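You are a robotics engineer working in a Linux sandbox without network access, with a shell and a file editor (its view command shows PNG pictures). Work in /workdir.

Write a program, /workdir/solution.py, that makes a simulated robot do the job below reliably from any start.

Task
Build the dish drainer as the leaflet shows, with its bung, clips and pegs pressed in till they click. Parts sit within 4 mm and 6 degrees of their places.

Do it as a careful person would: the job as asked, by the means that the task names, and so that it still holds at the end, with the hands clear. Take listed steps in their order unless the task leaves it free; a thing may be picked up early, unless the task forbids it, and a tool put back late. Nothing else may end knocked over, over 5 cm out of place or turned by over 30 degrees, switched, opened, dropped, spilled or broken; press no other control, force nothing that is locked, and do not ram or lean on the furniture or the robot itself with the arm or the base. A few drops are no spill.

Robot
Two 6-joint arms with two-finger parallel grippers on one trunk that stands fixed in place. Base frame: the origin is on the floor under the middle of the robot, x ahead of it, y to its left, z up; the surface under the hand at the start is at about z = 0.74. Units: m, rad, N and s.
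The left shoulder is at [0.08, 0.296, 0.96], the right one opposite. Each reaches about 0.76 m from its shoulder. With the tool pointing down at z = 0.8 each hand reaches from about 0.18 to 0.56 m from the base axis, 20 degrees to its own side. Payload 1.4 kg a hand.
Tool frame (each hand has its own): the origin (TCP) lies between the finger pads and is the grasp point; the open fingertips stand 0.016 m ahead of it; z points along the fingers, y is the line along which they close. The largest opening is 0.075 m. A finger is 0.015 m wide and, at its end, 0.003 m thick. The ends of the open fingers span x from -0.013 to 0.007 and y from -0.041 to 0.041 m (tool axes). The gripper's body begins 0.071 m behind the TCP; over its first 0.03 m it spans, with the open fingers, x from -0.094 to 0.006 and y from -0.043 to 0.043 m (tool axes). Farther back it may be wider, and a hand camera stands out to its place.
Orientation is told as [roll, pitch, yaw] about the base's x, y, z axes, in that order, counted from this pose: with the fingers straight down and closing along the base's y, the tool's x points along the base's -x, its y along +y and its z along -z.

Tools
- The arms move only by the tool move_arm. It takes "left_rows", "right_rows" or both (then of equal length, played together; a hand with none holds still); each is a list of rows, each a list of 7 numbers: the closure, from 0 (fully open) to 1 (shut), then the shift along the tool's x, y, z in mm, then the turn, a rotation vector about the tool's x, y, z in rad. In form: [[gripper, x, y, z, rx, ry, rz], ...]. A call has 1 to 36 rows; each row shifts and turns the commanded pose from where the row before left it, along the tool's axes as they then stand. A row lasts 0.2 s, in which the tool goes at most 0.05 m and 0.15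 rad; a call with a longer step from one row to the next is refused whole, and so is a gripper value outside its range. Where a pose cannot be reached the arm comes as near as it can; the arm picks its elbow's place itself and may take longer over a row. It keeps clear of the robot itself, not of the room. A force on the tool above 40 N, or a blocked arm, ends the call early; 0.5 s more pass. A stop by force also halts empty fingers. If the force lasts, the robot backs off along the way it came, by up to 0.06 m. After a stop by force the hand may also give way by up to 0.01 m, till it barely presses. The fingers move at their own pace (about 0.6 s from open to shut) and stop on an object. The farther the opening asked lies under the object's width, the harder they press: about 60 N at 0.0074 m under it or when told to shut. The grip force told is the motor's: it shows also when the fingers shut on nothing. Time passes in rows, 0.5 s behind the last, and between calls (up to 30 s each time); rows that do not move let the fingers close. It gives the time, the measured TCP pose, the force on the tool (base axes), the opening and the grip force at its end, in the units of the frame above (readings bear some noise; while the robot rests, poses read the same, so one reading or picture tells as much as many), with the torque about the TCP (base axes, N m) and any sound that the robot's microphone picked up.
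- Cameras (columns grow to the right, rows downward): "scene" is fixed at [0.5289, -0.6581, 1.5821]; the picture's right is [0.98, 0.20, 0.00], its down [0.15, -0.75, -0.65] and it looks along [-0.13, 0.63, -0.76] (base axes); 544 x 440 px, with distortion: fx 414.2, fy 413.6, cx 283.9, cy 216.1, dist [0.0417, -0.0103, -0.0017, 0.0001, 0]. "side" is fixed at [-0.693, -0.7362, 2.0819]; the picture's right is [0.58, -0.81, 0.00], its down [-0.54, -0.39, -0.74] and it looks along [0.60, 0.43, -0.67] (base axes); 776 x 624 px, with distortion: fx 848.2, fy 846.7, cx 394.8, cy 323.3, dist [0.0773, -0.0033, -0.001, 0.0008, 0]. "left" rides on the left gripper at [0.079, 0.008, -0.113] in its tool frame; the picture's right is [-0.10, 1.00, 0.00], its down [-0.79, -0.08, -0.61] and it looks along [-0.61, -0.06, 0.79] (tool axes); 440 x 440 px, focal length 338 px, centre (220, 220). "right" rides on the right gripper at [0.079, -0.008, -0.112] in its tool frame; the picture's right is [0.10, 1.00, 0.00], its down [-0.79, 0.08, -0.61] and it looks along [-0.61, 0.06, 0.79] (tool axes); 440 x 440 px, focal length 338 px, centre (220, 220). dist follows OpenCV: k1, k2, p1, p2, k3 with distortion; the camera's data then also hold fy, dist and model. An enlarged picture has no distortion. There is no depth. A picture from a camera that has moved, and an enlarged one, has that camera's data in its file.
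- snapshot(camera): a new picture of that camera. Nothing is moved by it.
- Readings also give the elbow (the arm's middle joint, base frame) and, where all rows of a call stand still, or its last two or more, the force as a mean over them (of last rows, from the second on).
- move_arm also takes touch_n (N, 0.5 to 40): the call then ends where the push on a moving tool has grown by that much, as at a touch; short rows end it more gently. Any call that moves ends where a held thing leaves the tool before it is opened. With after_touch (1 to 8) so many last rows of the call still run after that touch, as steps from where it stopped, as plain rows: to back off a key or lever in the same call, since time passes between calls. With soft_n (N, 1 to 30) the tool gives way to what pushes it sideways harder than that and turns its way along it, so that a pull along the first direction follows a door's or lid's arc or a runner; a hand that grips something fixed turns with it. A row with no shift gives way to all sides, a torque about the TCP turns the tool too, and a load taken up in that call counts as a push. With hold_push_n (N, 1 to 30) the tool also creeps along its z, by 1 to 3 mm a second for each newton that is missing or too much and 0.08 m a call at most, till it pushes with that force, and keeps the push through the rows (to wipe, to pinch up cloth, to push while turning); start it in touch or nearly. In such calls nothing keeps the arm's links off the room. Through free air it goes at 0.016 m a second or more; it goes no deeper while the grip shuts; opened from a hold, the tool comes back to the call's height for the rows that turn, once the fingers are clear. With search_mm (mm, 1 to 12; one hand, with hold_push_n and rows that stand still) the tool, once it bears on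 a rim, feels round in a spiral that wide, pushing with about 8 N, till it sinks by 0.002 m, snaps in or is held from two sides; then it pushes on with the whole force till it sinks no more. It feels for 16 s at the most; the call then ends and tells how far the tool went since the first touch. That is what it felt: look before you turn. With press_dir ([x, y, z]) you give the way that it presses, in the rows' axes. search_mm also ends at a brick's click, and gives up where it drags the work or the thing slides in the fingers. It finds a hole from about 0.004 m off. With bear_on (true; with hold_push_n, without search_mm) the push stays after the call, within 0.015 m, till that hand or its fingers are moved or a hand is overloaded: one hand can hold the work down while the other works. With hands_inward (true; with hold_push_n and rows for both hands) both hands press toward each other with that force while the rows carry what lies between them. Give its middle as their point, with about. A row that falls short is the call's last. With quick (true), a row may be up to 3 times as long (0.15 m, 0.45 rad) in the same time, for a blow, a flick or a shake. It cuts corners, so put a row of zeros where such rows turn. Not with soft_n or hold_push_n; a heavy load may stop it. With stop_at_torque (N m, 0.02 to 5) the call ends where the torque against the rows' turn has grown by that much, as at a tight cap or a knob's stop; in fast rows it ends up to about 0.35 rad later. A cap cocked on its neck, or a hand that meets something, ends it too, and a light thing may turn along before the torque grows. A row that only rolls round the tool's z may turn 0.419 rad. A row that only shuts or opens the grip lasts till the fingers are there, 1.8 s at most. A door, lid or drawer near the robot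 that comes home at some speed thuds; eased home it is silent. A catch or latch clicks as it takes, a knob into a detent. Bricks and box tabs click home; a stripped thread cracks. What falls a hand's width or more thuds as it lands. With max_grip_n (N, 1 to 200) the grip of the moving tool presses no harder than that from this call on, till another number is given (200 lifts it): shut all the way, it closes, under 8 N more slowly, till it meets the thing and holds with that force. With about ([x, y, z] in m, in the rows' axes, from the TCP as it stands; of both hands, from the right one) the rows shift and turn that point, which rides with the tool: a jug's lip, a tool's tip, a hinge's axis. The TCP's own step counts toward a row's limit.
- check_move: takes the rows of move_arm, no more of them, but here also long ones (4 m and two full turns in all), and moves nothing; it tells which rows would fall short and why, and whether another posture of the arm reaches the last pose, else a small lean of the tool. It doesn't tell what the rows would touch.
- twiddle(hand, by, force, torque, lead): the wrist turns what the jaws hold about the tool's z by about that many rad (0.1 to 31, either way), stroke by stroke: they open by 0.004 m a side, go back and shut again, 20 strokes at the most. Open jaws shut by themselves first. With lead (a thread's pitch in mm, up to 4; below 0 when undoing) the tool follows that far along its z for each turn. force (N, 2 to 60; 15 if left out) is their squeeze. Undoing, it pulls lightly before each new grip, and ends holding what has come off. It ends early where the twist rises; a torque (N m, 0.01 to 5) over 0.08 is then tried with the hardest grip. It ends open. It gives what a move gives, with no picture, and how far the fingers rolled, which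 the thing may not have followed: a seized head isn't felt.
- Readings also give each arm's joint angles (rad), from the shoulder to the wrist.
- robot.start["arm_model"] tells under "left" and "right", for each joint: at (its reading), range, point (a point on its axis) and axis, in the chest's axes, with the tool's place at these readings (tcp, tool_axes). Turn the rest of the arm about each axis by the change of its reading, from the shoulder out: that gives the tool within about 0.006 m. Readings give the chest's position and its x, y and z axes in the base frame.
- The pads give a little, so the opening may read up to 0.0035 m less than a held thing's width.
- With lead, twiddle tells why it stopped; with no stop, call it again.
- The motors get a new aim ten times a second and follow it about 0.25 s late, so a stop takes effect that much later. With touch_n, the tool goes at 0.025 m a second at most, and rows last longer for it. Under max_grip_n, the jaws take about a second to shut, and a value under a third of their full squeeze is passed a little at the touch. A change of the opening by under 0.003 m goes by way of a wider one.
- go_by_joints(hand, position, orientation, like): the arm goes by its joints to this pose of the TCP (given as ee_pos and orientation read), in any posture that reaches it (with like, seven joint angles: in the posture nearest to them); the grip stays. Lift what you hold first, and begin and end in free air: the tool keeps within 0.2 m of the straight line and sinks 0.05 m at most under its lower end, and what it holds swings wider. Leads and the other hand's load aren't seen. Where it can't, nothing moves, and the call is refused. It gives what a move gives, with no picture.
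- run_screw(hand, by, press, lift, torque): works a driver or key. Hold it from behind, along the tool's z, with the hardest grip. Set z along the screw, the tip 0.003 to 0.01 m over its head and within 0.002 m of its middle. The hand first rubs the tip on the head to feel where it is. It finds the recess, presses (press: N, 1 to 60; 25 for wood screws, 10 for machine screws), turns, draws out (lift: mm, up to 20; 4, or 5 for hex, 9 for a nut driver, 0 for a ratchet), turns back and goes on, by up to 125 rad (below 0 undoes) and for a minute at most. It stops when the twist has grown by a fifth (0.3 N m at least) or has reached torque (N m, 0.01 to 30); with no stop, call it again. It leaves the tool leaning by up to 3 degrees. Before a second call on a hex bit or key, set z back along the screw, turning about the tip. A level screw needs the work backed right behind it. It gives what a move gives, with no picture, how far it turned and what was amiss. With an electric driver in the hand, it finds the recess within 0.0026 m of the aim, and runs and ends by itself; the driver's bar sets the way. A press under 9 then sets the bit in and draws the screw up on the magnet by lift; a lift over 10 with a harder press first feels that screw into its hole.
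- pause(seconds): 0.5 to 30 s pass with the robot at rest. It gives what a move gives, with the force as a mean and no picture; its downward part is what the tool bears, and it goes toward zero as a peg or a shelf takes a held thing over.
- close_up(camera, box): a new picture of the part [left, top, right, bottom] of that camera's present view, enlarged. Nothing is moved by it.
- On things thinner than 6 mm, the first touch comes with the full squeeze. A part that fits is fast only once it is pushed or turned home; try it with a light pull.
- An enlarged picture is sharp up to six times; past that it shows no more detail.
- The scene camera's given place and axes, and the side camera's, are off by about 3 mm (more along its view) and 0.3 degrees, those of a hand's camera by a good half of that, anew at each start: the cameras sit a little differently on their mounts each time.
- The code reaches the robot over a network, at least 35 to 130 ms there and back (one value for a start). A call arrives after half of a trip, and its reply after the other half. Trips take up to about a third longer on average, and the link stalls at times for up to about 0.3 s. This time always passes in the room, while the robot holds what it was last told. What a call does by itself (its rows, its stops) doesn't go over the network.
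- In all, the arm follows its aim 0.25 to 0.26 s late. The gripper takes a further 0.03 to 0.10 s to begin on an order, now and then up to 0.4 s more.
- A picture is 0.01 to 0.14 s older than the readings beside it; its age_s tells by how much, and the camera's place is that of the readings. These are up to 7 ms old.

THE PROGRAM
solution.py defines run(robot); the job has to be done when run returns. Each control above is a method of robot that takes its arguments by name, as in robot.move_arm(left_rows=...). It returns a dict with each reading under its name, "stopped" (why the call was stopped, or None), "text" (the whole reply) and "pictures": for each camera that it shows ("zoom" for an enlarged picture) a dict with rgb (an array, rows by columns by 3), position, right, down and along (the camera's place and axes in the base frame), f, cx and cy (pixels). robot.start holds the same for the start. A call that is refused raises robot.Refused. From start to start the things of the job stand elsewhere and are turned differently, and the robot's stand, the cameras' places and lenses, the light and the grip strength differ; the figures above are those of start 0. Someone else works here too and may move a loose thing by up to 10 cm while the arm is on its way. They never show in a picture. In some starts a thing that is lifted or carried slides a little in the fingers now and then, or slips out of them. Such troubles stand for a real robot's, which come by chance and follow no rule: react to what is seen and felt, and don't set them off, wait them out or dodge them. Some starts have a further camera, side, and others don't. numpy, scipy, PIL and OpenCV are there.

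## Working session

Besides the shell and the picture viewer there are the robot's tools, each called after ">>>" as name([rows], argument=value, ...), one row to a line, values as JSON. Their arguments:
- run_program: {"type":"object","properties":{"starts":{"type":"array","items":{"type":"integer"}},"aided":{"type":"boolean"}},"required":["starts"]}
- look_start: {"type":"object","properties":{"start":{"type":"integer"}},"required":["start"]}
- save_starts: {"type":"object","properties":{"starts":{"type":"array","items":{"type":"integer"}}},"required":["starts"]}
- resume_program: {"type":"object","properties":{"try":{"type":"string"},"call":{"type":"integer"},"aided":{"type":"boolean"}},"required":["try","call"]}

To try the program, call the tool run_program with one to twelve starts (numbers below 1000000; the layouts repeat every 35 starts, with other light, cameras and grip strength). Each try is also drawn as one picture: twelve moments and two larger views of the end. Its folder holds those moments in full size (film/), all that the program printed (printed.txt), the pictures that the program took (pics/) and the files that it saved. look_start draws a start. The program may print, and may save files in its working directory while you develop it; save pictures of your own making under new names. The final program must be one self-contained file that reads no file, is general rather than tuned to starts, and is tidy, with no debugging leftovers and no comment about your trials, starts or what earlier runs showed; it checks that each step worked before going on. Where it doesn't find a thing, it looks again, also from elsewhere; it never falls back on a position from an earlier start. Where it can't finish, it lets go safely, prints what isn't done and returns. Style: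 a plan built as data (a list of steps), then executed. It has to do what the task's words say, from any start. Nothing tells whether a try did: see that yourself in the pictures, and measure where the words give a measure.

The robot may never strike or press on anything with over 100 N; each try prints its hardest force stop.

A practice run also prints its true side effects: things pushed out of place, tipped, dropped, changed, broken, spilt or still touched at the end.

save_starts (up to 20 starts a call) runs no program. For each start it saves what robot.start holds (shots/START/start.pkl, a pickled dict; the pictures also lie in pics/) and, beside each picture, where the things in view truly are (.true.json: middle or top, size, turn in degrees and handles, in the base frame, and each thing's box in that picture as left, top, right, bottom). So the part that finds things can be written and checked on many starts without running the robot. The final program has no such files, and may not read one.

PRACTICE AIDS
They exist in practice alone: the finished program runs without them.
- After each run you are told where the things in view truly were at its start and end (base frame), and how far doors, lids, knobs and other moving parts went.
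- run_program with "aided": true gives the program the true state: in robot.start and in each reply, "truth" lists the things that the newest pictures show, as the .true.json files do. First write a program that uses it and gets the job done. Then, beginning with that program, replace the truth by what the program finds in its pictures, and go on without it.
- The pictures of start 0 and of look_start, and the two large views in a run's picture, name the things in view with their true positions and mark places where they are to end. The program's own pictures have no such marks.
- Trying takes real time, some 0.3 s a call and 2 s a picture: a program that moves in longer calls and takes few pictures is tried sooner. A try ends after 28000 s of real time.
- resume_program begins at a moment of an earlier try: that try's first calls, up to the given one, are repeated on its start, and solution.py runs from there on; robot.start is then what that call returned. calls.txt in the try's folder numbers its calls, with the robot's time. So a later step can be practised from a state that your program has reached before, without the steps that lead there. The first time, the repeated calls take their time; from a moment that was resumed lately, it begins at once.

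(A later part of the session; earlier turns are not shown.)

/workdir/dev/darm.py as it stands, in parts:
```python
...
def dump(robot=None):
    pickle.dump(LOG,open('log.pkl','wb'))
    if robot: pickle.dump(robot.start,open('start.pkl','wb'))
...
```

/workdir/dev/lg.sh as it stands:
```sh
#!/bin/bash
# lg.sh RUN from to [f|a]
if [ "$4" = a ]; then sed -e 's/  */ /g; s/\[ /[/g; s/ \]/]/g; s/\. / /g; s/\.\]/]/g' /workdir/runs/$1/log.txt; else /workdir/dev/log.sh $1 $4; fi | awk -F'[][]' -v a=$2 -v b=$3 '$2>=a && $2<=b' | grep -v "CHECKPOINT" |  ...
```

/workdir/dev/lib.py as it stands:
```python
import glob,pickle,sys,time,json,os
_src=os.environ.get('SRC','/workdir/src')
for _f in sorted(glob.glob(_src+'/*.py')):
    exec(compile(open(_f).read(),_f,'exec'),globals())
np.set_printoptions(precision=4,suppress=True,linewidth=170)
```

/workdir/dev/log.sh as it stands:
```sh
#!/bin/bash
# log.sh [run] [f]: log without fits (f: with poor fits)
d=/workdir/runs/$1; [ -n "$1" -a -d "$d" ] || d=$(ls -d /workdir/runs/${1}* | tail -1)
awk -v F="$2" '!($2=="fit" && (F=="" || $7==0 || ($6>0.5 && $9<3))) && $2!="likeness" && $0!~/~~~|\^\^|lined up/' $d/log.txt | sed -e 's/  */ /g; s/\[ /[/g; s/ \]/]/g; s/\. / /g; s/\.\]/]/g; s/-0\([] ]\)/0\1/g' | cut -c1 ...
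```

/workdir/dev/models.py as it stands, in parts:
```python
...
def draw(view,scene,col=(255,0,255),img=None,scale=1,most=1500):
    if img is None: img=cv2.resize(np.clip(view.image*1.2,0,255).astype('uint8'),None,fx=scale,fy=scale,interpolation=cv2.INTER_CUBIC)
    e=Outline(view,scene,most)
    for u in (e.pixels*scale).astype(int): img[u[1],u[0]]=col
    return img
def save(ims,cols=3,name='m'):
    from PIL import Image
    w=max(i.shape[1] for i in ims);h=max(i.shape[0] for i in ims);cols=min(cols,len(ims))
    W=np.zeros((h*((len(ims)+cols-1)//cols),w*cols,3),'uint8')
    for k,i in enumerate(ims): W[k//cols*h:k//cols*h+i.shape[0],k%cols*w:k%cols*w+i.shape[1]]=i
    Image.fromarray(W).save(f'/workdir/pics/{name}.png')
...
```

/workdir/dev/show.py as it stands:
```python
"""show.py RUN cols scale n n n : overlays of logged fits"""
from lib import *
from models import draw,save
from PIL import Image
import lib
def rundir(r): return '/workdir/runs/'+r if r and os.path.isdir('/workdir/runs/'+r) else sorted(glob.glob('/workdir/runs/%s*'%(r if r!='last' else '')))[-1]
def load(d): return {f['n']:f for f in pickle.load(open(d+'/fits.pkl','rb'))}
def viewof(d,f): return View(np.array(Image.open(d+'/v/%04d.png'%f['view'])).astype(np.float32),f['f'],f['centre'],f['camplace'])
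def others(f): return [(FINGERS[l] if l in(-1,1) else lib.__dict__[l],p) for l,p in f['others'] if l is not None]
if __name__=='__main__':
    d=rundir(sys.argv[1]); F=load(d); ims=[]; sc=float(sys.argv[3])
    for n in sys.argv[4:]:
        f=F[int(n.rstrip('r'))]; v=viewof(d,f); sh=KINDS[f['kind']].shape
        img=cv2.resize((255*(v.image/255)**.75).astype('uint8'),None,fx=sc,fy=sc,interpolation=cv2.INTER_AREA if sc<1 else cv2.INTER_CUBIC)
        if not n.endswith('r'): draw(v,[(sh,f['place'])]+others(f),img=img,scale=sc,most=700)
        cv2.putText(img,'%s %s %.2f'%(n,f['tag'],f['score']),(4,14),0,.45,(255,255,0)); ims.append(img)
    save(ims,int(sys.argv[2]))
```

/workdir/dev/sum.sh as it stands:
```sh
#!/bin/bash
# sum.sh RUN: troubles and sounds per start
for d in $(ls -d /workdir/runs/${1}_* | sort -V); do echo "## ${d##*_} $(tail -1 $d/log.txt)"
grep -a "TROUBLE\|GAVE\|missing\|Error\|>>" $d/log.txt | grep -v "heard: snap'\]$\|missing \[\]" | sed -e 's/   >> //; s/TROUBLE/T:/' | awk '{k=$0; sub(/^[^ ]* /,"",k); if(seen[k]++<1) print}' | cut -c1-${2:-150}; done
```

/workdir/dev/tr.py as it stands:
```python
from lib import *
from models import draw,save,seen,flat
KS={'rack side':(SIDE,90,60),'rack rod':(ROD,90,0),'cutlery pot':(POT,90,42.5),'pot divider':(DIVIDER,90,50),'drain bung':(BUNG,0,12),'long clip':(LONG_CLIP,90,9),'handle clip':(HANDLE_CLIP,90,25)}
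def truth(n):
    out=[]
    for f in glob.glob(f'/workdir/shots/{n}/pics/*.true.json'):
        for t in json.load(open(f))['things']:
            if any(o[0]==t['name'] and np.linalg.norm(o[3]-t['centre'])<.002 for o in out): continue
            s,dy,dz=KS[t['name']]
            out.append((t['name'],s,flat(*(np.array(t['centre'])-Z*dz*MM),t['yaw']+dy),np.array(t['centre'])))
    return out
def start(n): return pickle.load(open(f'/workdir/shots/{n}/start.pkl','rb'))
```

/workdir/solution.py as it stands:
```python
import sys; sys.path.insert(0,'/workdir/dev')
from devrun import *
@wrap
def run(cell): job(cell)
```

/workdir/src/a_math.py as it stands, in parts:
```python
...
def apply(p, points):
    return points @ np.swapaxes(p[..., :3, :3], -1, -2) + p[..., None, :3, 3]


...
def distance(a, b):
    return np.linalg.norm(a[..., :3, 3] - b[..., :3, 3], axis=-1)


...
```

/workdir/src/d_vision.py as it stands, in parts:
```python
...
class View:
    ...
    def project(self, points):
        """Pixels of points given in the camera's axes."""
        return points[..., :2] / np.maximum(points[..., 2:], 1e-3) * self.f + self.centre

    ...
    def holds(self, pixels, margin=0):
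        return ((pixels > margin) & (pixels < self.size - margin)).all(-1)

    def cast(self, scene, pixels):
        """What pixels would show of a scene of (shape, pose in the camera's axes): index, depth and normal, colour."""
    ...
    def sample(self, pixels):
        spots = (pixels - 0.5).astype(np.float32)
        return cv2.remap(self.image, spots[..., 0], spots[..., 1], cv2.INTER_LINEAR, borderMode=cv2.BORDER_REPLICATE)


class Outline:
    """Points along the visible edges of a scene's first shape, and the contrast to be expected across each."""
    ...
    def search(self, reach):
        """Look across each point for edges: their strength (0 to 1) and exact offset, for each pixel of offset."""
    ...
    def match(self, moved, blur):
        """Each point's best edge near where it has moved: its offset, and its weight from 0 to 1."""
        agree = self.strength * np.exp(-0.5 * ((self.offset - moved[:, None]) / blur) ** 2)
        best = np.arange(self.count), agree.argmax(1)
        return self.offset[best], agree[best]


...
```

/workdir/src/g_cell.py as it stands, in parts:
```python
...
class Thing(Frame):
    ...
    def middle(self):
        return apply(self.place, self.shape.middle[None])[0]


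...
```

View /workdir/pics/m.png

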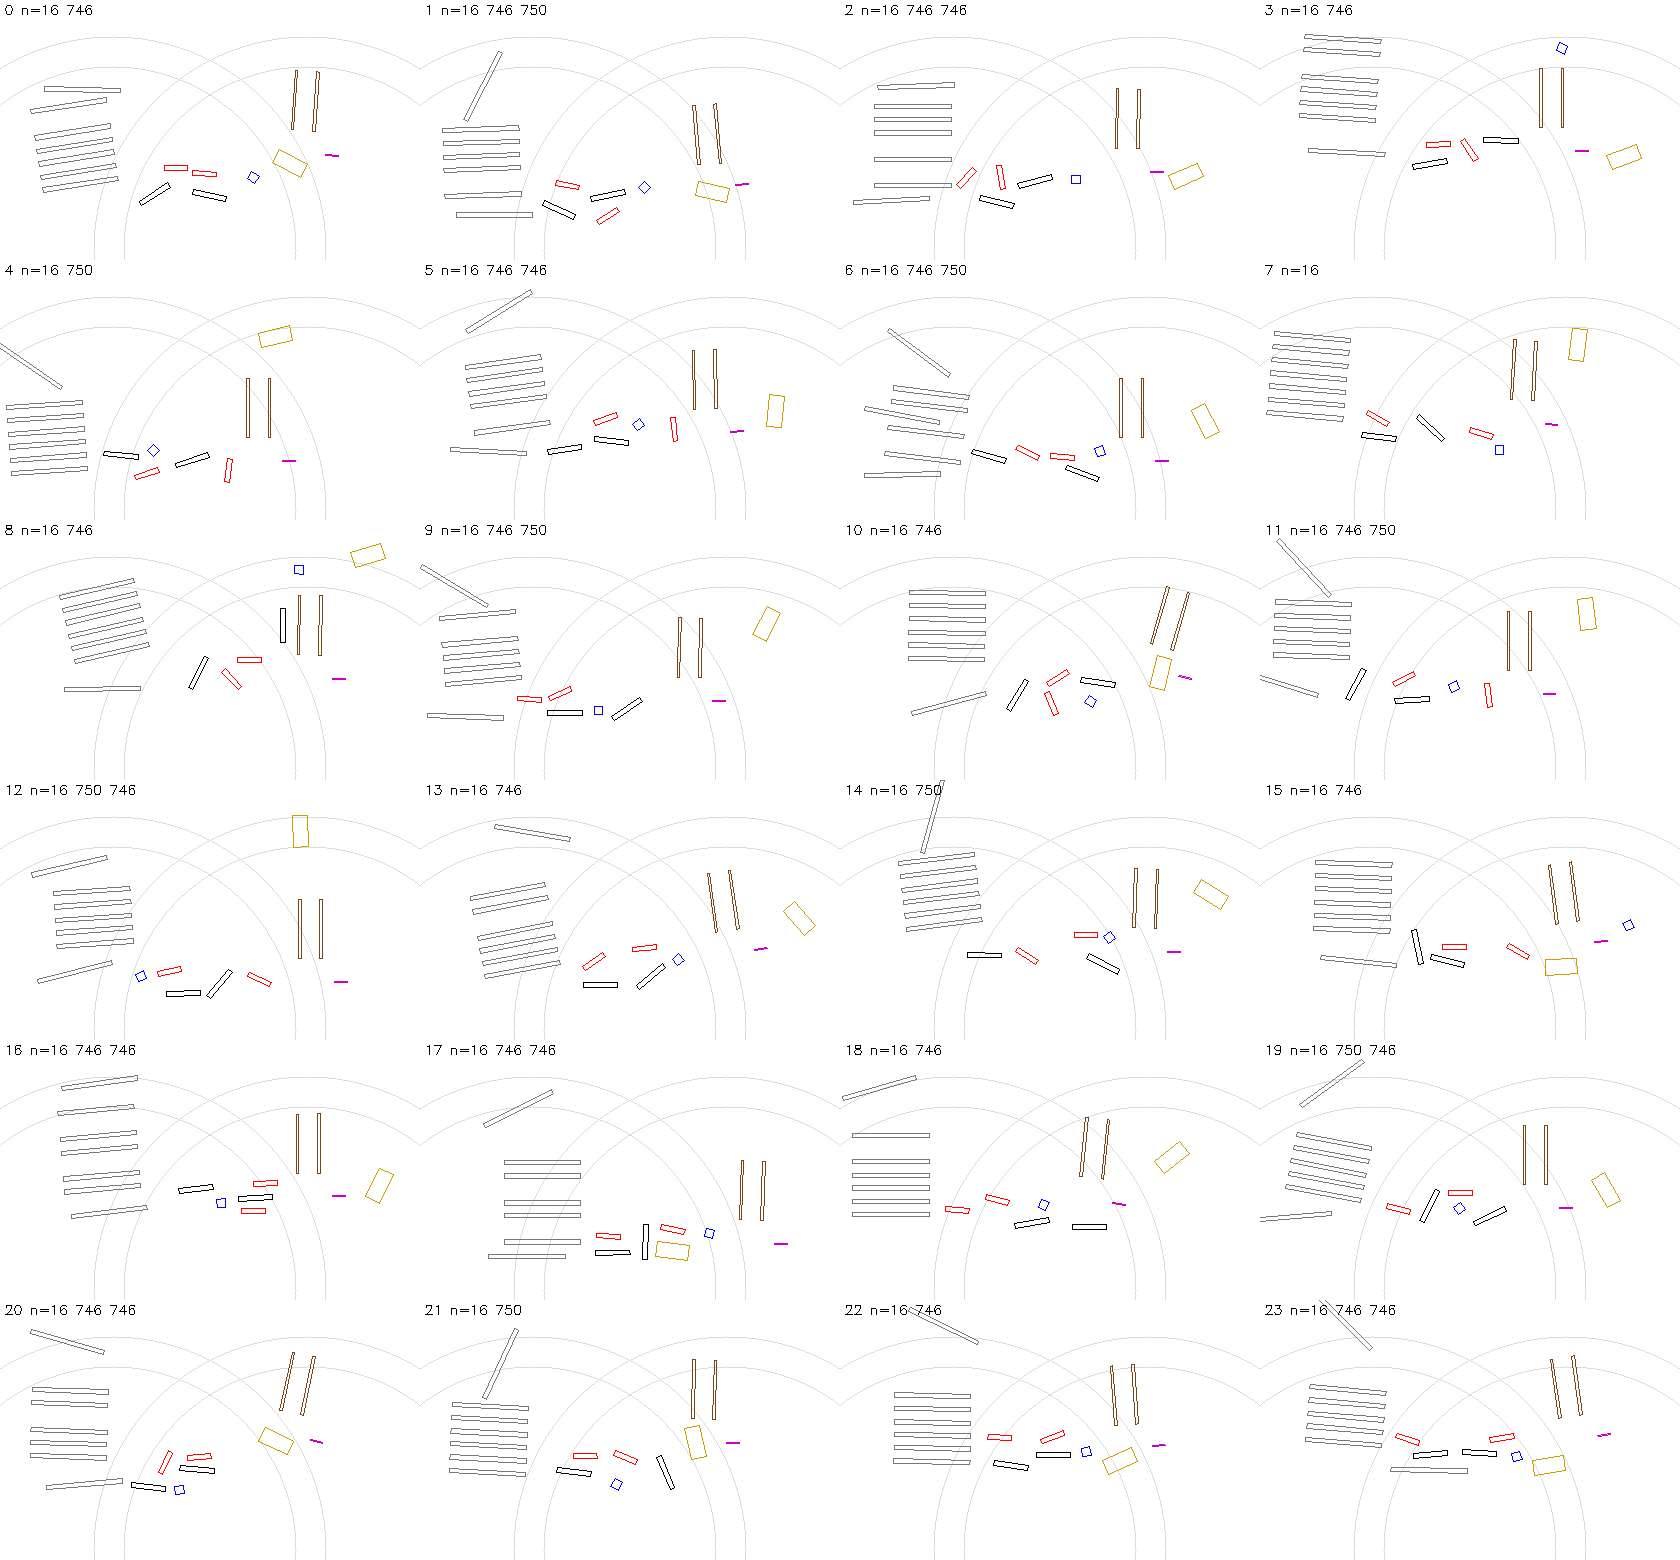

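```bash
cd /workdir; cat > /tmp/conv.py <<'E'
import re,glob
for f in glob.glob('/workdir/src/*.py'):
    out=[]
    for l in open(f).read().split('\n'):
        ind=re.match(' *',l).group()
        if re.match(r" *(say\(|self\.st\(|checkpoint\(|def st\()",l): out.append(l+'  #D'); continue
        m=re.search(r"; (self\.st\(|say\()",l)
        if m: out+= [l[:m.start()], ind+l[m.start()+2:]+'  #D']; continue
        out.append(l)
    open(f,'w').write('\n'.join(out))
E
python /tmp/conv.py; grep -c "#D" src/*.py | grep -v ":0"
cat > dev/build.py <<'E'
"""build.py [out]: the self-contained program"""
import glob,re,sys
text='\n'.join(open(f).read() for f in sorted(glob.glob('/workdir/src/*.py')))
text='\n'.join(l for l in text.split('\n') if not l.endswith('#D'))
text=re.sub(r'\n{4,}','\n\n\n',text)
text=re.sub(r'\n\n\n( +)',r'\n\n\1',text)
text=re.sub(r'\n+(# -{60})',r'\n\n\n\1',text)
compile(text,'solution.py','exec')
assert not re.search(r'\b(say|checkpoint|tag|tw|st)\(',text)
open(sys.argv[1] if len(sys.argv)>1 else '/workdir/solution.py','w').write(text.rstrip()+'\n')
print(text.count('\n'),'lines')
E
python dev/build.py /tmp/s.py
dev/lg.sh 023_start6 0 75 a | cut -c1-110 | head -70
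```

```text
src/i_survey.py:2
src/l_hands.py:13
src/m_job.py:3
2116 lines
[4] fit 1 scene tray0 0.82 500 sur 0.8 [0 -2.4 2.3] [0.1 -0 -0]
[4] likeness 0.71
[5] fit 2 scene leaflet0 0.62 500 sur 6.2 [6.5 -4 6.9] [0.3 -1.2 -1.1]
[5] likeness 0.71
[6] fit 3 scene holder0 0.52 500 sur 3.5 [1.4 -2.3 -0.6] [-0.3 -0.1 -0.4]
[6] likeness 0.84
[7] fit 4 scene cradle0 0.51 500 sur 2.1 [-5 2.8 -0.8] [0.2 -0.3 4.1]
[7] likeness 0.39
[8] fit 5 scene cradle0 0.15 500 sur 2.3 [0.9 -11 1.7] [0.4 -0 -6.4]
[14] fit 6 scene tray0 0.80 500 sur 1.3 [-0.1 0.6 -0.6] [0 0.1 0]
[15] fit 7 scene holder0 0.54 500 sur 0.8 [-0.2 0.2 -0.6] [0 -0 0]
[15] fit 8 scene side0 0.76 500 sur 1.8 [1.2 -0.1 -0.4] [0.1 0.8 0.1]
[15] fit 9 scene side1 0.72 500 sur 2.0 [1.4 -0 -0.4] [0.1 0.8 0.2]
[15] fit 10 scene peg0 0.76 186 sur 0.7 [-0.3 -0 -0.2] [-0.1 0.6 -0]
[15] fit 11 scene peg1 0.79 186 sur 0.8 [-0.4 -0 -0.1] [-0.2 0.6 0]
[15] fit 12 scene peg2 0.74 187 sur 0.8 [-0.5 -0 -0.1] [-0.2 0.4 0]
[15] fit 13 scene peg3 0.82 183 sur 1.0 [-0.7 -0.1 0.1] [-0.1 0.5 -0]
[15] fit 14 scene divider0 0.80 163 sur 3.1 [0.3 0.5 -0.9] [0.2 0.9 1.4]
[16] fit 15 side tray0 0.78 500 sur 1.7 [10.6 -0.1 0.6] [0 -0.4 0.3]
[17] fit 16 side holder0 0.46 500 sur 2.8 [0.1 -1 1.6] [0 0.2 0.1]
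[19] fit 17 left tray0 0.79 500 sur 1.5 [4.4 -1.7 -4.4] [0.2 0.2 -2.2]
[23] fit 18 left tray0 0.70 500 sur 1.6 [-0.1 0.9 -0.2] [-0.1 0.7 -0.1]
[25] fit 19 left tray0 0.67 500 sur 1.4 [0.7 1.2 -0.8] [-0.1 0.2 0.2]
[27] fit 20 left tray0 0.66 500 sur 0.6 [-0 0.5 -0.2] [0.1 0 0.1]
[31] fit 21 left tray0 0.76 500 sur 1.5 [-1.9 -1.3 -0.4] [0.1 0.1 -0.2]
[34] fit 22 right tray0 0.84 500 sur 1.1 [-1.4 0.8 0] [0.8 1.8 -2]
[38] fit 23 right tray0 0.85 500 sur 0.7 [1 0.2 1] [0.2 -0.2 -0.2]
[40] fit 24 right tray0 0.80 500 sur 1.0 [-0.8 0.1 -0.6] [0.5 0.2 0]
[42] fit 25 right holder0 0.54 500 sur 3.2 [3.2 -2.9 0.9] [0.4 0.4 -0.3]
[46] fit 26 right tray0 0.81 500 sur 1.5 [2.1 2.3 2.1] [0.3 -0.1 0.1]
[49] fit 27 scene pot0 0.19 370 sur 2.2 [15 -3.9 -0.1] [-0.1 0.1 3.3]
[50] fit 28 scene pot0 0.15 366 sur 3.4 [7.7 -9.1 0.6] [-0 -0.2 9.9]
[51] fit 29 scene pot0 0.16 500 sur 1.2 [-4.4 3.8 0.1] [0 0 0.7]
[52] fit 30 scene pot0 0.15 326 sur 1.4 [-0.2 7.1 -0.5] [0.1 0.2 -9.7]
[53] fit 31 scene bung0 0.72 329 sur 0.3 [0.8 1 0] [-0 0 0.5]
[53] likeness 0.96
[54] fit 32 scene handle_clip0 0.68 500 sur 2.2 [-1.4 -0.1 -0.1] [0.2 0.1 -9.3]
[54] likeness 0.80
[55] fit 33 scene handle_clip1 0.64 500 sur 1.0 [-1.1 2.6 -0.1] [0.2 0.1 -0.9]
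[55] likeness 0.77
[56] fit 34 scene long_clip0 0.49 500 sur 3.1 [2.3 3.4 0.5] [-0 -0.4 -3.7]
[56] likeness 0.74
[57] fit 35 scene long_clip1 0.56 442 sur 2.2 [3.6 6.5 -1.3] [-0.3 0.2 2.5]
[57] likeness 0.37
[58] fit 36 scene long_clip1 0.34 500 sur 3.5 [0.7 -9.2 1.5] [-2.8 -6.3 6.9]
[59] fit 37 scene long_clip1 0.32 398 sur 3.3 [-0.9 -4.8 -0.5] [-0.1 0.6 -4.3]
[60] fit 38 scene rod0 0.33 500 sur 2.2 [7.5 0.3 -2.1] [-1.2 0.5 -6.6]
[61] fit 39 scene rod0 0.34 500 sur 3.1 [7.4 1.3 -1.7] [-0.4 -4.6 -7.3]
[62] fit 40 scene rod0 0.27 500 sur 4.1 [6.9 2.4 -3.2] [-3.6 -0.3 -5.1]
[63] fit 41 scene rod0 0.24 500 sur 1.2 [-1.5 4.4 -0.8] [0.3 -3.4 -8.9]
[64] fit 42 scene rod0 0.25 493 sur 3.1 [0.4 2.9 -0.6] [-1 -1.2 -6.8]
[65] fit 43 scene rod0 0.19 500 sur 1.5 [0 -1.3 -1.1] [-2.8 -0.1 -5.6]
[66] fit 44 scene rod0 0.21 500 sur 5.9 [-28.4 -4.9 2.9] [1.4 0.1 -3.9]
[68] fit 45 scene pot0 0.70 500 sur 1.3 [3.5 0.3 -0.2] [0.2 0.1 2.6]
[68] likeness 0.55
[69] fit 46 scene long_clip1 0.44 430 sur 1.8 [4.9 3 0.4] [-3.2 -5.2 -4.5]
[69] likeness 0.07
[70] fit 47 scene long_clip1 0.34 189 sur 5.3 [2.5 -14.1 -3.8] [4.6 0.5 4.3]
[71] fit 48 scene long_clip1 0.51 367 sur 2.7 [8.5 7.2 -2.7] [3.6 -3.5 -2.8]
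[71] likeness 0.10
[72] fit 49 scene long_clip1 0.45 412 sur 3.9 [-0.7 4.4 -3.8] [-7.3 1.5 0.7]
[72] likeness 0.04
[74] fit 50 scene rod0 0.45 500 sur 1.5 [-0.9 1.6 0.4] [-0.3 0 0]
[74] likeness 0.24
[75] fit 51 scene rod0 0.68 500 sur 1.1 [0.7 2.9 -0.3] [-0.2 -0 0.7]
[75] likeness 0.18
```

```bash
cd /workdir/dev; python show.py 023_start6 3 0.8 4r 35r 35 50r 51r 51; cd ..; for s in 1 4 5 9; do echo "## $s"; grep -a "rod\|long_clip\|handle_clip\|likeness\|CHECK" runs/023_start$s/log.txt | sed -e '/CHECKPOINT survey/q' | awk '$2=="fit"{printf "\n%s %s %s %s", $3,$4,$5,$6} $2=="likeness"{printf " L%s",$3}' | tr '\n' ';' | cut -c1-1500; echo; done
```

```text
## 1
 L0.87 L0.71 L0.69 L0.81;16 scene rod0 0.74;17 scene rod1 0.04;18 scene rod1 0.70;19 scene rod2 0.71;20 scene rod3 0.69;21 scene rod4 0.67;22 scene rod5 0.07;26 side rod5 0.03;27 side rod5 0.05 L0.95;39 scene handle_clip0 0.59 L0.77;40 scene handle_clip1 0.69 L0.81;41 scene long_clip0 0.59 L0.79;42 scene long_clip1 0.46 L-0.00;43 scene long_clip1 0.28;44 scene long_clip1 0.42;45 scene rod5 0.43 L-0.04 L0.76;47 scene long_clip1 0.22;48 scene long_clip1 0.16;49 scene long_clip1 0.37;50 scene rod5 0.28;51 scene rod5 0.59 L0.31;52 scene rod5 0.67 L0.54;53 scene rod6 0.34;54 scene rod6 0.42 L0.02;55 scene rod6 0.40;56 side long_clip1 0.37;57 side rod6 0.32;58 side rod6 0.58 L0.01;59 side rod6 0.53 L-0.34;60 side rod6 0.41;61 left long_clip1 0.38;62 left long_clip1 0.00;63 left long_clip1 0.19;64 left long_clip1 0.69 L0.18;65 left long_clip1 0.14;66 right long_clip1 0.30;67 right long_clip1 0.31;68 right long_clip1 0.53 L0.12;69 left rod6 0.41;70 left rod6 0.62 L0.28;71 left rod6 0.56 L-0.04;72 left rod6 0.51 L0.19

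## 4
 L0.82 L0.63 L0.44 L0.61 L0.76;19 scene rod0 0.72;20 scene rod1 0.71;21 scene rod2 0.70;22 scene rod3 0.72;23 scene rod4 0.74;24 scene rod5 0.69;25 scene rod6 0.07;30 side rod6 0.07;41 scene long_clip0 0.83 L0.50 L0.74;43 scene rod6 0.73 L0.26;44 scene rod6 0.34;45 scene rod6 0.47 L-0.00 L0.96;47 side handle_clip0 0.59 L0.75;48 side handle_clip1 0.32;49 side handle_clip1 0.62 L0.48;50 side long_clip1 0.63 L0.77;51 side rod6 0.09;52 side rod6 0.06;53 side rod6 0.31;54 side rod6 0.24;55 side rod6 0.69 L0.20;56 side rod6 0.39;57 side rod6 0.40;58 left rod6 0.57 L0.07;59 left rod6 0.52 L-0.12;60 left rod6 0.45 L0.21

## 5
 L0.55 L0.69 L0.79 L0.68;16 scene rod0 0.60;17 scene rod1 0.12;18 scene rod1 0.65;19 scene rod2 0.72;20 scene rod3 0.75;21 scene rod4 0.77;22 scene rod5 0.08;26 side rod5 0.07;27 side rod5 0.02 L0.93;39 scene handle_clip0 0.80 L0.62;40 scene handle_clip1 0.72 L0.64;41 scene long_clip0 0.65 L0.64;42 scene long_clip1 0.61 L0.45 L0.50;44 scene rod5 0.62 L0.59;45 scene rod6 0.61 L0.34;46 scene rod6 0.34;47 scene rod6 0.31;48 scene rod6 0.22

## 9
 L0.83 L0.71 L0.83 L0.65;15 scene rod0 0.74;16 scene rod1 0.73;17 scene rod2 0.73;18 scene rod3 0.73;19 scene rod4 0.08;20 scene rod4 0.71;21 scene rod5 0.11;25 side rod5 0.03;26 side rod5 0.04 L0.95;38 scene handle_clip0 0.74 L0.68;39 scene handle_clip1 0.24;40 scene handle_clip1 0.79 L0.63;41 scene long_clip0 0.68 L0.76;42 scene long_clip1 0.70 L0.77 L0.51;44 scene rod5 0.44 L-0.16;45 scene rod5 0.43 L-0.31;46 scene rod5 0.39;47 scene rod5 0.57 L0.33;48 scene rod5 0.68 L0.25;49 scene rod5 0.33;50 scene rod5 0.24;51 scene rod5 0.25;52 side rod5 0.13;53 side rod5 0.63 L0.35;54 side rod5 0.56 L0.32;55 side rod5 0.30;56 side rod5 0.22;57 side rod5 0.26;58 left rod5 0.34;59 left rod5 0.30;60 left rod5 0.31;61 left rod5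 0.26;62 left rod5 0.28;63 left rod5 0.57 L0.36;64 left rod5 0.43 L-0.23;65 left rod5 0.35;66 left rod5 0.66 L0.12;67 left rod5 0.57 L-0.35;68 left rod5 0.24;69 left rod5 0.63 L-0.35;70 left rod5 0.65 L-0.51
```

View /workdir/pics/m.png

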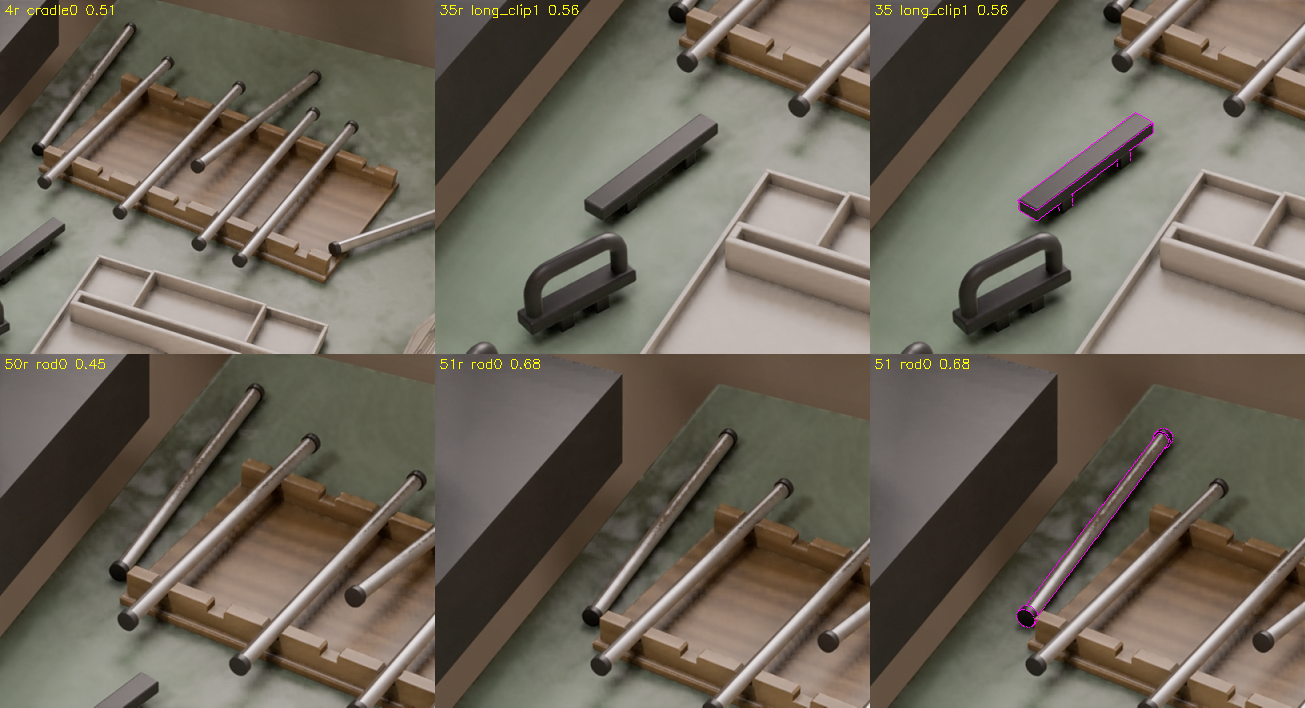

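```bash
cd /workdir/dev; cat > t_conf.py <<'E'
from tr import *
from show import load,viewof,others
M={'rack side':'side','rack rod':'rod','cutlery pot':'pot','pot divider':'divider','drain bung':'bung','long clip':'long clip','handle clip':'handle clip'}
out=[]
for d in sorted(glob.glob('/workdir/runs/%s_*'%sys.argv[1])):
    n=int(d.split('start')[-1])%35; T=truth(n); F=load(d)
    for f in F.values():
        if f['kind'] not in M.values() or np.sqrt(f['cov'][0,0]+f['cov'][1,1]+f['cov'][2,2])<0.03 or f['score']<0.33: continue
        k=KINDS[f['kind']]; P=f['camplace']@f['place']; mid=apply(P,k.shape.middle[None])[0]
        best=min(((np.linalg.norm(mid-t[3]),t) for t in T if M[t[0]]==f['kind']),key=lambda a:a[0])
        ax=1 if k.name=='rod' else 0
        ang=0 if k.name=='bung' else np.arccos(min(1,abs(P[:3,ax]@best[1][2][:3,ax])))/DEG
        out.append(dict(f,dir=d,dist=best[0],ang=ang,world=P))
pickle.dump(out,open('/tmp/conf%s.pkl'%sys.argv[1],'wb'))
for k in M.values():
    L=[o for o in out if o['kind']==k]; print(k,len(L),'true',sum(o['dist']<.012 and o['ang']<6 for o in L),'near',sum(.012<o['dist']<.03 for o in L))
E
python t_conf.py 023; cd ..; grep -ah "in hand" runs/023_*/log.txt | sed -e 's/[][]/ /g' | awk '{m=0; for(i=4;i<=6;i++) if($i*$i>m) m=$i*$i; r=0; for(i=7;i<=9;i++) if($i*$i>r) r=$i*$i; n++; if(sqrt(m)>4||sqrt(r)>5) print} END{print n}' | cut -c1-90
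```

```text
side 39 true 0 near 15
rod 552 true 88 near 129
pot 13 true 10 near 0
divider 0 true 0 near 0
bung 10 true 10 near 0
long clip 38 true 20 near 0
handle clip 25 true 24 near 0
77
```

```bash
cd /workdir; grep -a "in hand" runs/023_*/log.txt | python -c "
import sys,re
for l in sys.stdin:
    v=[float(x) for x in re.findall(r'-?\d+\.?\d*',l.split('in hand')[1])]
    if max(map(abs,v[:3]))>2.5 or max(map(abs,v[3:6]))>3: print(l.split('/')[1],l.split(':')[1].split()[0],v)
"
cd dev; cat > t_feat.py <<'E'
from tr import *
from show import viewof,others
D=pickle.load(open('/tmp/conf023.pkl','rb')); R=[]
for o in D:
    if o['kind']=='side': continue
    v=viewof(o['dir'],o); k=KINDS[o['kind']]; scene=[(k.shape,o['place'])]+others(o)
    e=Outline(v,scene,500)
    if e.count<15: continue
    e.search(4); off,ag=e.match(np.zeros(e.count),1.0)
    w=e.weight; ax=np.argmax(k.shape.high-k.shape.low)
    lever=abs(e.pull[:,ax])/np.linalg.norm(e.pull,axis=1)
    ends=[(ag*w*lever*(np.sign(e.own[:,ax]-k.shape.middle[ax])==s)).sum()/max((w*lever*(np.sign(e.own[:,ax]-k.shape.middle[ax])==s)).sum(),1e-9) for s in(-1,1)]
    px=v.project(apply(o['place'],k.shape.skin)); px=px[v.holds(px,1)]
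    idx,dep,nor,col=v.cast(scene,px); img=v.sample(px[None])[0]
    vis=(idx==0).sum()/len(k.shape.skin)
    R.append(dict(o,ends=ends,vis=vis,px=img[idx==0],col=col[idx==0],true=o['dist']<.012 and o['ang']<6))
pickle.dump(R,open('/tmp/feat.pkl','wb'))
import collections
for k in ('rod','long clip','handle clip','pot','bung'):
    for tr_ in (True,False):
        L=[r for r in R if r['kind']==k and r['true']==tr_ and r['score']>.42]
        if L: print(k,tr_,len(L),*['%s %s'%(n,np.percentile(x,[0,5,25,50,75,95,100]).round(2)) for n,x in (('score',[r['score'] for r in L]),('\n     minend',[min(r['ends']) for r in L]),('vis',[r['vis'] for r in L]))])
E
python t_feat.py
```

```text
023_start2 [95] [0.7, 0.2, 2.6, 0.7, 0.3, 0.0, 7.6]
023_start5 [249] [-0.1, -0.0, 3.0, -0.0, -0.8, -0.3, 8.8]
rod True 87 score [0.47 0.56 0.62 0.66 0.71 0.75 0.83] 
     minend [0.   0.01 0.56 0.78 0.86 0.9  0.92] vis [0.43 0.64 0.92 0.96 0.99 0.99 1.  ]
rod False 284 score [0.42 0.43 0.45 0.51 0.59 0.73 0.79] 
     minend [0.   0.   0.   0.01 0.09 0.78 0.86] vis [0.15 0.47 0.72 0.91 0.96 0.99 1.  ]
long clip True 20 score [0.49 0.55 0.62 0.66 0.79 0.83 0.84] 
     minend [0.01 0.12 0.53 0.66 0.72 0.78 0.81] vis [0.62 0.87 0.92 0.98 0.98 0.99 0.99]
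long clip False 9 score [0.44 0.45 0.46 0.52 0.57 0.66 0.69] 
     minend [0.01 0.01 0.02 0.06 0.06 0.09 0.11] vis [0.38 0.38 0.48 0.64 0.74 0.99 0.99]
handle clip True 24 score [0.59 0.61 0.62 0.7  0.79 0.81 0.81] 
     minend [0.45 0.46 0.5  0.65 0.72 0.78 0.81] vis [0.94 0.95 0.96 0.97 0.97 0.98 0.99]
handle clip False 1 score [0.59 0.59 0.59 0.59 0.59 0.59 0.59] 
     minend [0.07 0.07 0.07 0.07 0.07 0.07 0.07] vis [0.99 0.99 0.99 0.99 0.99 0.99 0.99]
pot True 10 score [0.68 0.69 0.7  0.74 0.77 0.8  0.81] 
     minend [0.53 0.54 0.67 0.71 0.72 0.75 0.76] vis [0.97 0.98 0.99 0.99 0.99 1.   1.  ]
pot False 1 score [0.46 0.46 0.46 0.46 0.46 0.46 0.46] 
     minend [0.16 0.16 0.16 0.16 0.16 0.16 0.16] vis [0.94 0.94 0.94 0.94 0.94 0.94 0.94]
bung True 10 score [0.65 0.66 0.72 0.73 0.76 0.77 0.77] 
     minend [0.62 0.63 0.66 0.71 0.75 0.76 0.76] vis [0.89 0.9  0.91 0.91 0.93 0.94 0.95]
```

```bash
cd /workdir/dev; python - <<'E'
from tr import *
from show import viewof,others
R=pickle.load(open('/tmp/feat.pkl','rb'))
def sheet(L,cols=7):
    ims=[]
    for o in L:
        v=viewof(o['dir'],o); sh=KINDS[o['kind']].shape
        img=(255*(v.image/255)**.75).astype('uint8'); draw(v,[(sh,o['place'])]+others(o),img=img,scale=1,most=120)
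        img=cv2.resize(img,(230,190),interpolation=cv2.INTER_AREA)
        cv2.putText(img,'%s %d %.2f e%.2f d%.0f'%(o['dir'].split('start')[-1],o['n'],o['score'],min(o['ends']),o['dist']*1e3),(2,12),0,.4,(255,255,0)); ims.append(img)
    save(ims,cols)
A=[r for r in R if not r['true'] and r['score']>.42 and min(r['ends'])>.3]; B=[r for r in R if r['true'] and min(r['ends'])<.35]
print(len(A),len(B))
def uniq(L):
    o=[]
    for r in L:
        if not any(r['dir']==q['dir'] and r['cam']==q['cam'] and distance(r['world'],q['world'])<.01 for q in o): o.append(r)
    return o
A,B=uniq(A),uniq(B); print(len(A),len(B)); sheet(A[:21]+B[:14])
E
```

```text
34 23
5 16
```

View /workdir/pics/m.png

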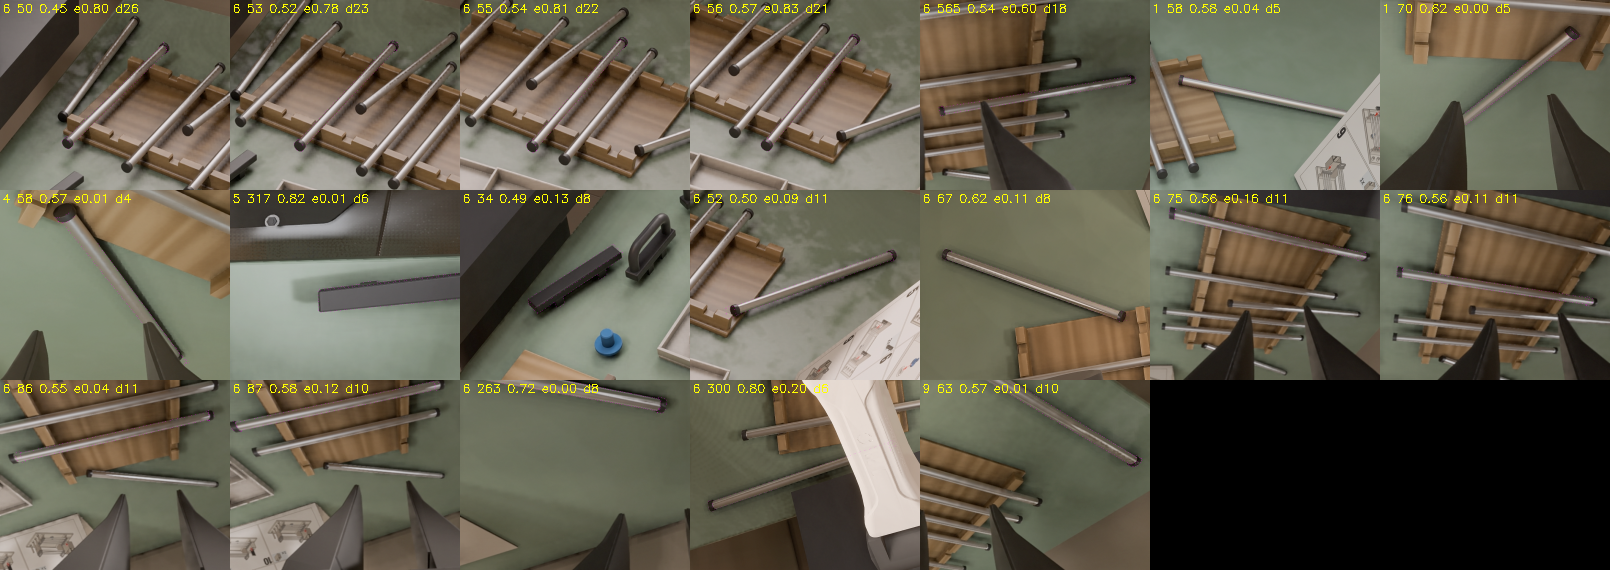

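```bash
cd /workdir; dev/sum.sh 023 120; grep -ac "=====" runs/023_*/log.txt | tr '\n' ' '; grep -ah -i "slip\|thud\|left the" runs/*/calls.txt runs/*/log.txt | cut -c1-200| sort | uniq -c | head
```

```text
## start1 [491] real time 1247 cpu 144
[99] missing ['long_clip1', 'rod6']
[158] T: the side is not in its seat
[193] missing ['side1', 'long_clip1', 'rod6']
[304] missing ['side0', 'side1', 'long_clip1', 'rod6']
[304] T: no side is within reach
[490] GAVE UP no side is within reach
## start2 [1080] real time 3032 cpu 257
[401] T: the rod is not in its seat
[450] missing ['rod5']
[521] T: the rod does not go in
[1062] GAVE UP the rod does not go in
## start3 [69] real time 250 cpu 41
[69] T: no bung is within reach
[69] GAVE UP no bung is within reach
## start4 [612] real time 1686 cpu 163
[88] missing ['rod6']
[394] T: no rod is within reach
[556] T: the handle clip is not where it was
[611] GAVE UP the handle clip is not where it was
## start5 [616] real time 1658 cpu 166
[75] missing ['rod6']
[303] T: the long clip is not where it was
[396] T: no rod is within reach
[615] GAVE UP no rod is within reach
## start6 [896] real time 2079 cpu 352
[135] missing ['cradle0', 'rod0', 'rod1', 'rod2', 'rod3', 'rod4', 'rod5', 'rod6']
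[271] T: no rod is within reach
[469] missing ['cradle0', 'rod6']
[472] T: the rod is not where it was
[550] missing ['cradle0', 'rod5', 'rod6']
[556] T: the rod is not between the fingers
[764] missing ['cradle0', 'rod3', 'rod5', 'rod6']
[895] GAVE UP the rod is not between the fingers
## start7 [629] real time 1893 cpu 124
[628] T: no divider is within reach
[629] GAVE UP no divider is within reach
## start8 [78] real time 272 cpu 48
[78] T: no bung is within reach
[78] GAVE UP no bung is within reach
## start9 [783] real time 1990 cpu 259
[97] missing ['rod5', 'rod6']
[396] T: no rod is within reach
[782] missing ['rod6']
[782] GAVE UP no rod is within reach
## start10 [195] real time 608 cpu 62
[154] T: the side is not in its seat
[162] T: the side is not where it was
[194] GAVE UP the side is not where it was
runs/023_start1/log.txt:3 runs/023_start10/log.txt:8 runs/023_start2/log.txt:16 runs/023_start3/log.txt:0 runs/023_start4/log.txt:18 runs/023_start5/log.txt:11 runs/023_start6/log.txt:8 runs/023_start7/log.txt:20 runs/023_start8/log.txt:0 runs/023_start9/log.txt:10 
```

```bash
cd /workdir; dev/lg.sh 023_start5 296 325 a | grep -v "likeness" | cut -c1-110 | head -34; grep -a "long_clip" runs/023_start5/log.txt | head -3; python - <<'E'
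import pickle
F=pickle.load(open('/workdir/runs/023_start5/fits.pkl','rb'))
for f in F:
    if f['kind']=='long clip' and not f['held'] and not f['fitted'] and f['score']>.6: print(f['call'],f['tag'],f['cam'],((f['camplace']@f['place'])[:3,3]*1e3).round())
E
```

```text
[299] fit 281 right tray0 0.83 500 sur 0.6 [0.3 -0.6 -0.3] [-0.1 -0 -0.1]
[299] fit 282 right side0 0.83 326 sur 3.8 [0.1 0.8 0] [-1 0 0.2]
[299] fit 283 right long_clip0 0.83 420 sur 1.2 [0.4 0.1 0.3] [-0 0.1 -0]
[300] fit 284 scene tray0 0.74 500 sur 0.2 [-0 0 -0] [0 0 -0]
[300] fit 285 scene side0 0.74 251 sur 1.2 [-0.1 0.1 0] [-0.1 -0 0]
[300] fit 286 scene long_clip0 0.46 500 sur 1.9 [-0.3 0.1 0.5] [-0.1 0.1 -0]
[300] left [0.2 0 0.6] [0 0.1 -0]
[300] ===== long_clip1 right cost 4.2 [0 0 17] lean 12 relay
[303] fit 287 right long_clip1 0.13 500 sur 2.4 [-5.6 1.6 2] [0.9 0.4 2.1]
[303] fit 288 right long_clip1 0.18 425 sur 3.0 [-6.3 12.2 -0.4] [-0.4 0.5 -2.1]
[303] TROUBLE the long clip is not where it was
[305] fit 289 scene holder0 0.64 500 sur 3.0 [-0.1 0.3 0.2] [0 -0.1 0.1]
[306] fit 290 scene cradle0 0.59 500 sur 1.1 [-0.2 -0 -0] [-0 0 -0]
[306] fit 291 scene rod6 0.12 330 sur 0.5 [0.2 -2.3 -0.1] [-0.2 0 0.1]
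[306] fit 292 scene rod6 0.14 333 sur 0.7 [0.1 3.4 0] [-0.1 0 0.1]
[306] fit 293 scene rod6 0.13 335 sur 0.5 [0.2 1.5 -0] [0 0 0.2]
[306] fit 294 scene rod6 0.12 331 sur 0.5 [-0 2.7 0] [-0.2 -0 0.1]
[306] fit 295 scene rod6 0.05 237 sur 0.5 [0.1 -1.1 -0] [0.1 -0 0.2]
[306] fit 296 scene rod6 0.08 302 sur 0.6 [-0.5 0.3 0] [-0 0 -0]
[307] fit 297 side holder0 0.44 499 sur 2.5 [0.3 0.5 -0.2] [0.1 0 0.1]
[308] fit 298 side cradle0 0.43 458 sur 1.3 [-0.2 0.2 -0.1] [-0 0 0.1]
[308] fit 299 side rod6 0.09 283 sur 1.7 [-0.3 9 -0.2] [0.6 -0 -0.2]
[308] fit 300 side rod6 0.05 360 sur 1.9 [-0.4 9.8 -0.2] [0.5 -0 -0.2]
[308] fit 301 side rod6 0.04 444 sur 1.8 [-0.4 9.1 -0.2] [0.7 -0 -0.2]
[308] fit 302 side rod6 0.04 500 sur 1.5 [-0.4 5.4 -0.3] [-0.9 -0 0.1]
[308] fit 303 side rod6 0.06 500 sur 2.0 [0.2 3.7 0.2] [-1.8 -0 0.2]
[308] fit 304 side rod6 0.02 500 sur 1.2 [-0.4 0 -0.3] [0.9 0 -0.1]
[310] fit 305 scene long_clip1 0.57 500 sur 0.9 [-1.1 -3.6 -0] [0 -0 2.6]
[311] fit 306 scene long_clip1 0.37 500 sur 4.2 [2.8 -14 0.2] [-0.2 0.2 18.5]
[312] fit 307 scene long_clip1 0.18 500 sur 4.7 [1.9 -13.8 -0.1] [-0 -0 18]
[316] fit 308 right long_clip1 0.19 500 sur 3.7 [-5.9 8.4 1.5] [-0.4 -0.3 -10]
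[319] fit 309 right long_clip1 0.41 500 sur 3.6 [-1.5 -10.9 -0.1] [0 0 -14]
[320] fit 310 right long_clip1 0.52 452 sur 3.2 [-2.8 1.6 -4.4] [2.7 -2.5 -1.6]
[321] fit 311 right long_clip1 0.20 500 sur 5.8 [9.8 -10 -0.9] [0.3 0.6 17]
[49]   fit 41 scene long_clip0 0.65 500 sur 1.3 [ 2.8  2.4 -0. ] [ 0.   0.1 -4.5]
[50]   fit 42 scene long_clip1 0.61 500 sur 2.1 [ 7.9 -3.9  0.1] [-0.2  0.4  2.6]
[269] ===== long_clip0 right cost 0.7 [ 0.  0. 17.] lean 20 
49 long_clip0 scene [283.  57. 740.]
50 long_clip1 scene [ 210. -134.  740.]
273 long_clip0 right [284.  57. 741.]
276 long_clip0 right [284.  57. 741.]
336 long_clip1 left [258. 196. 740.]
339 long_clip1 left [257. 197. 740.]
342 long_clip1 left [257. 196. 740.]
```

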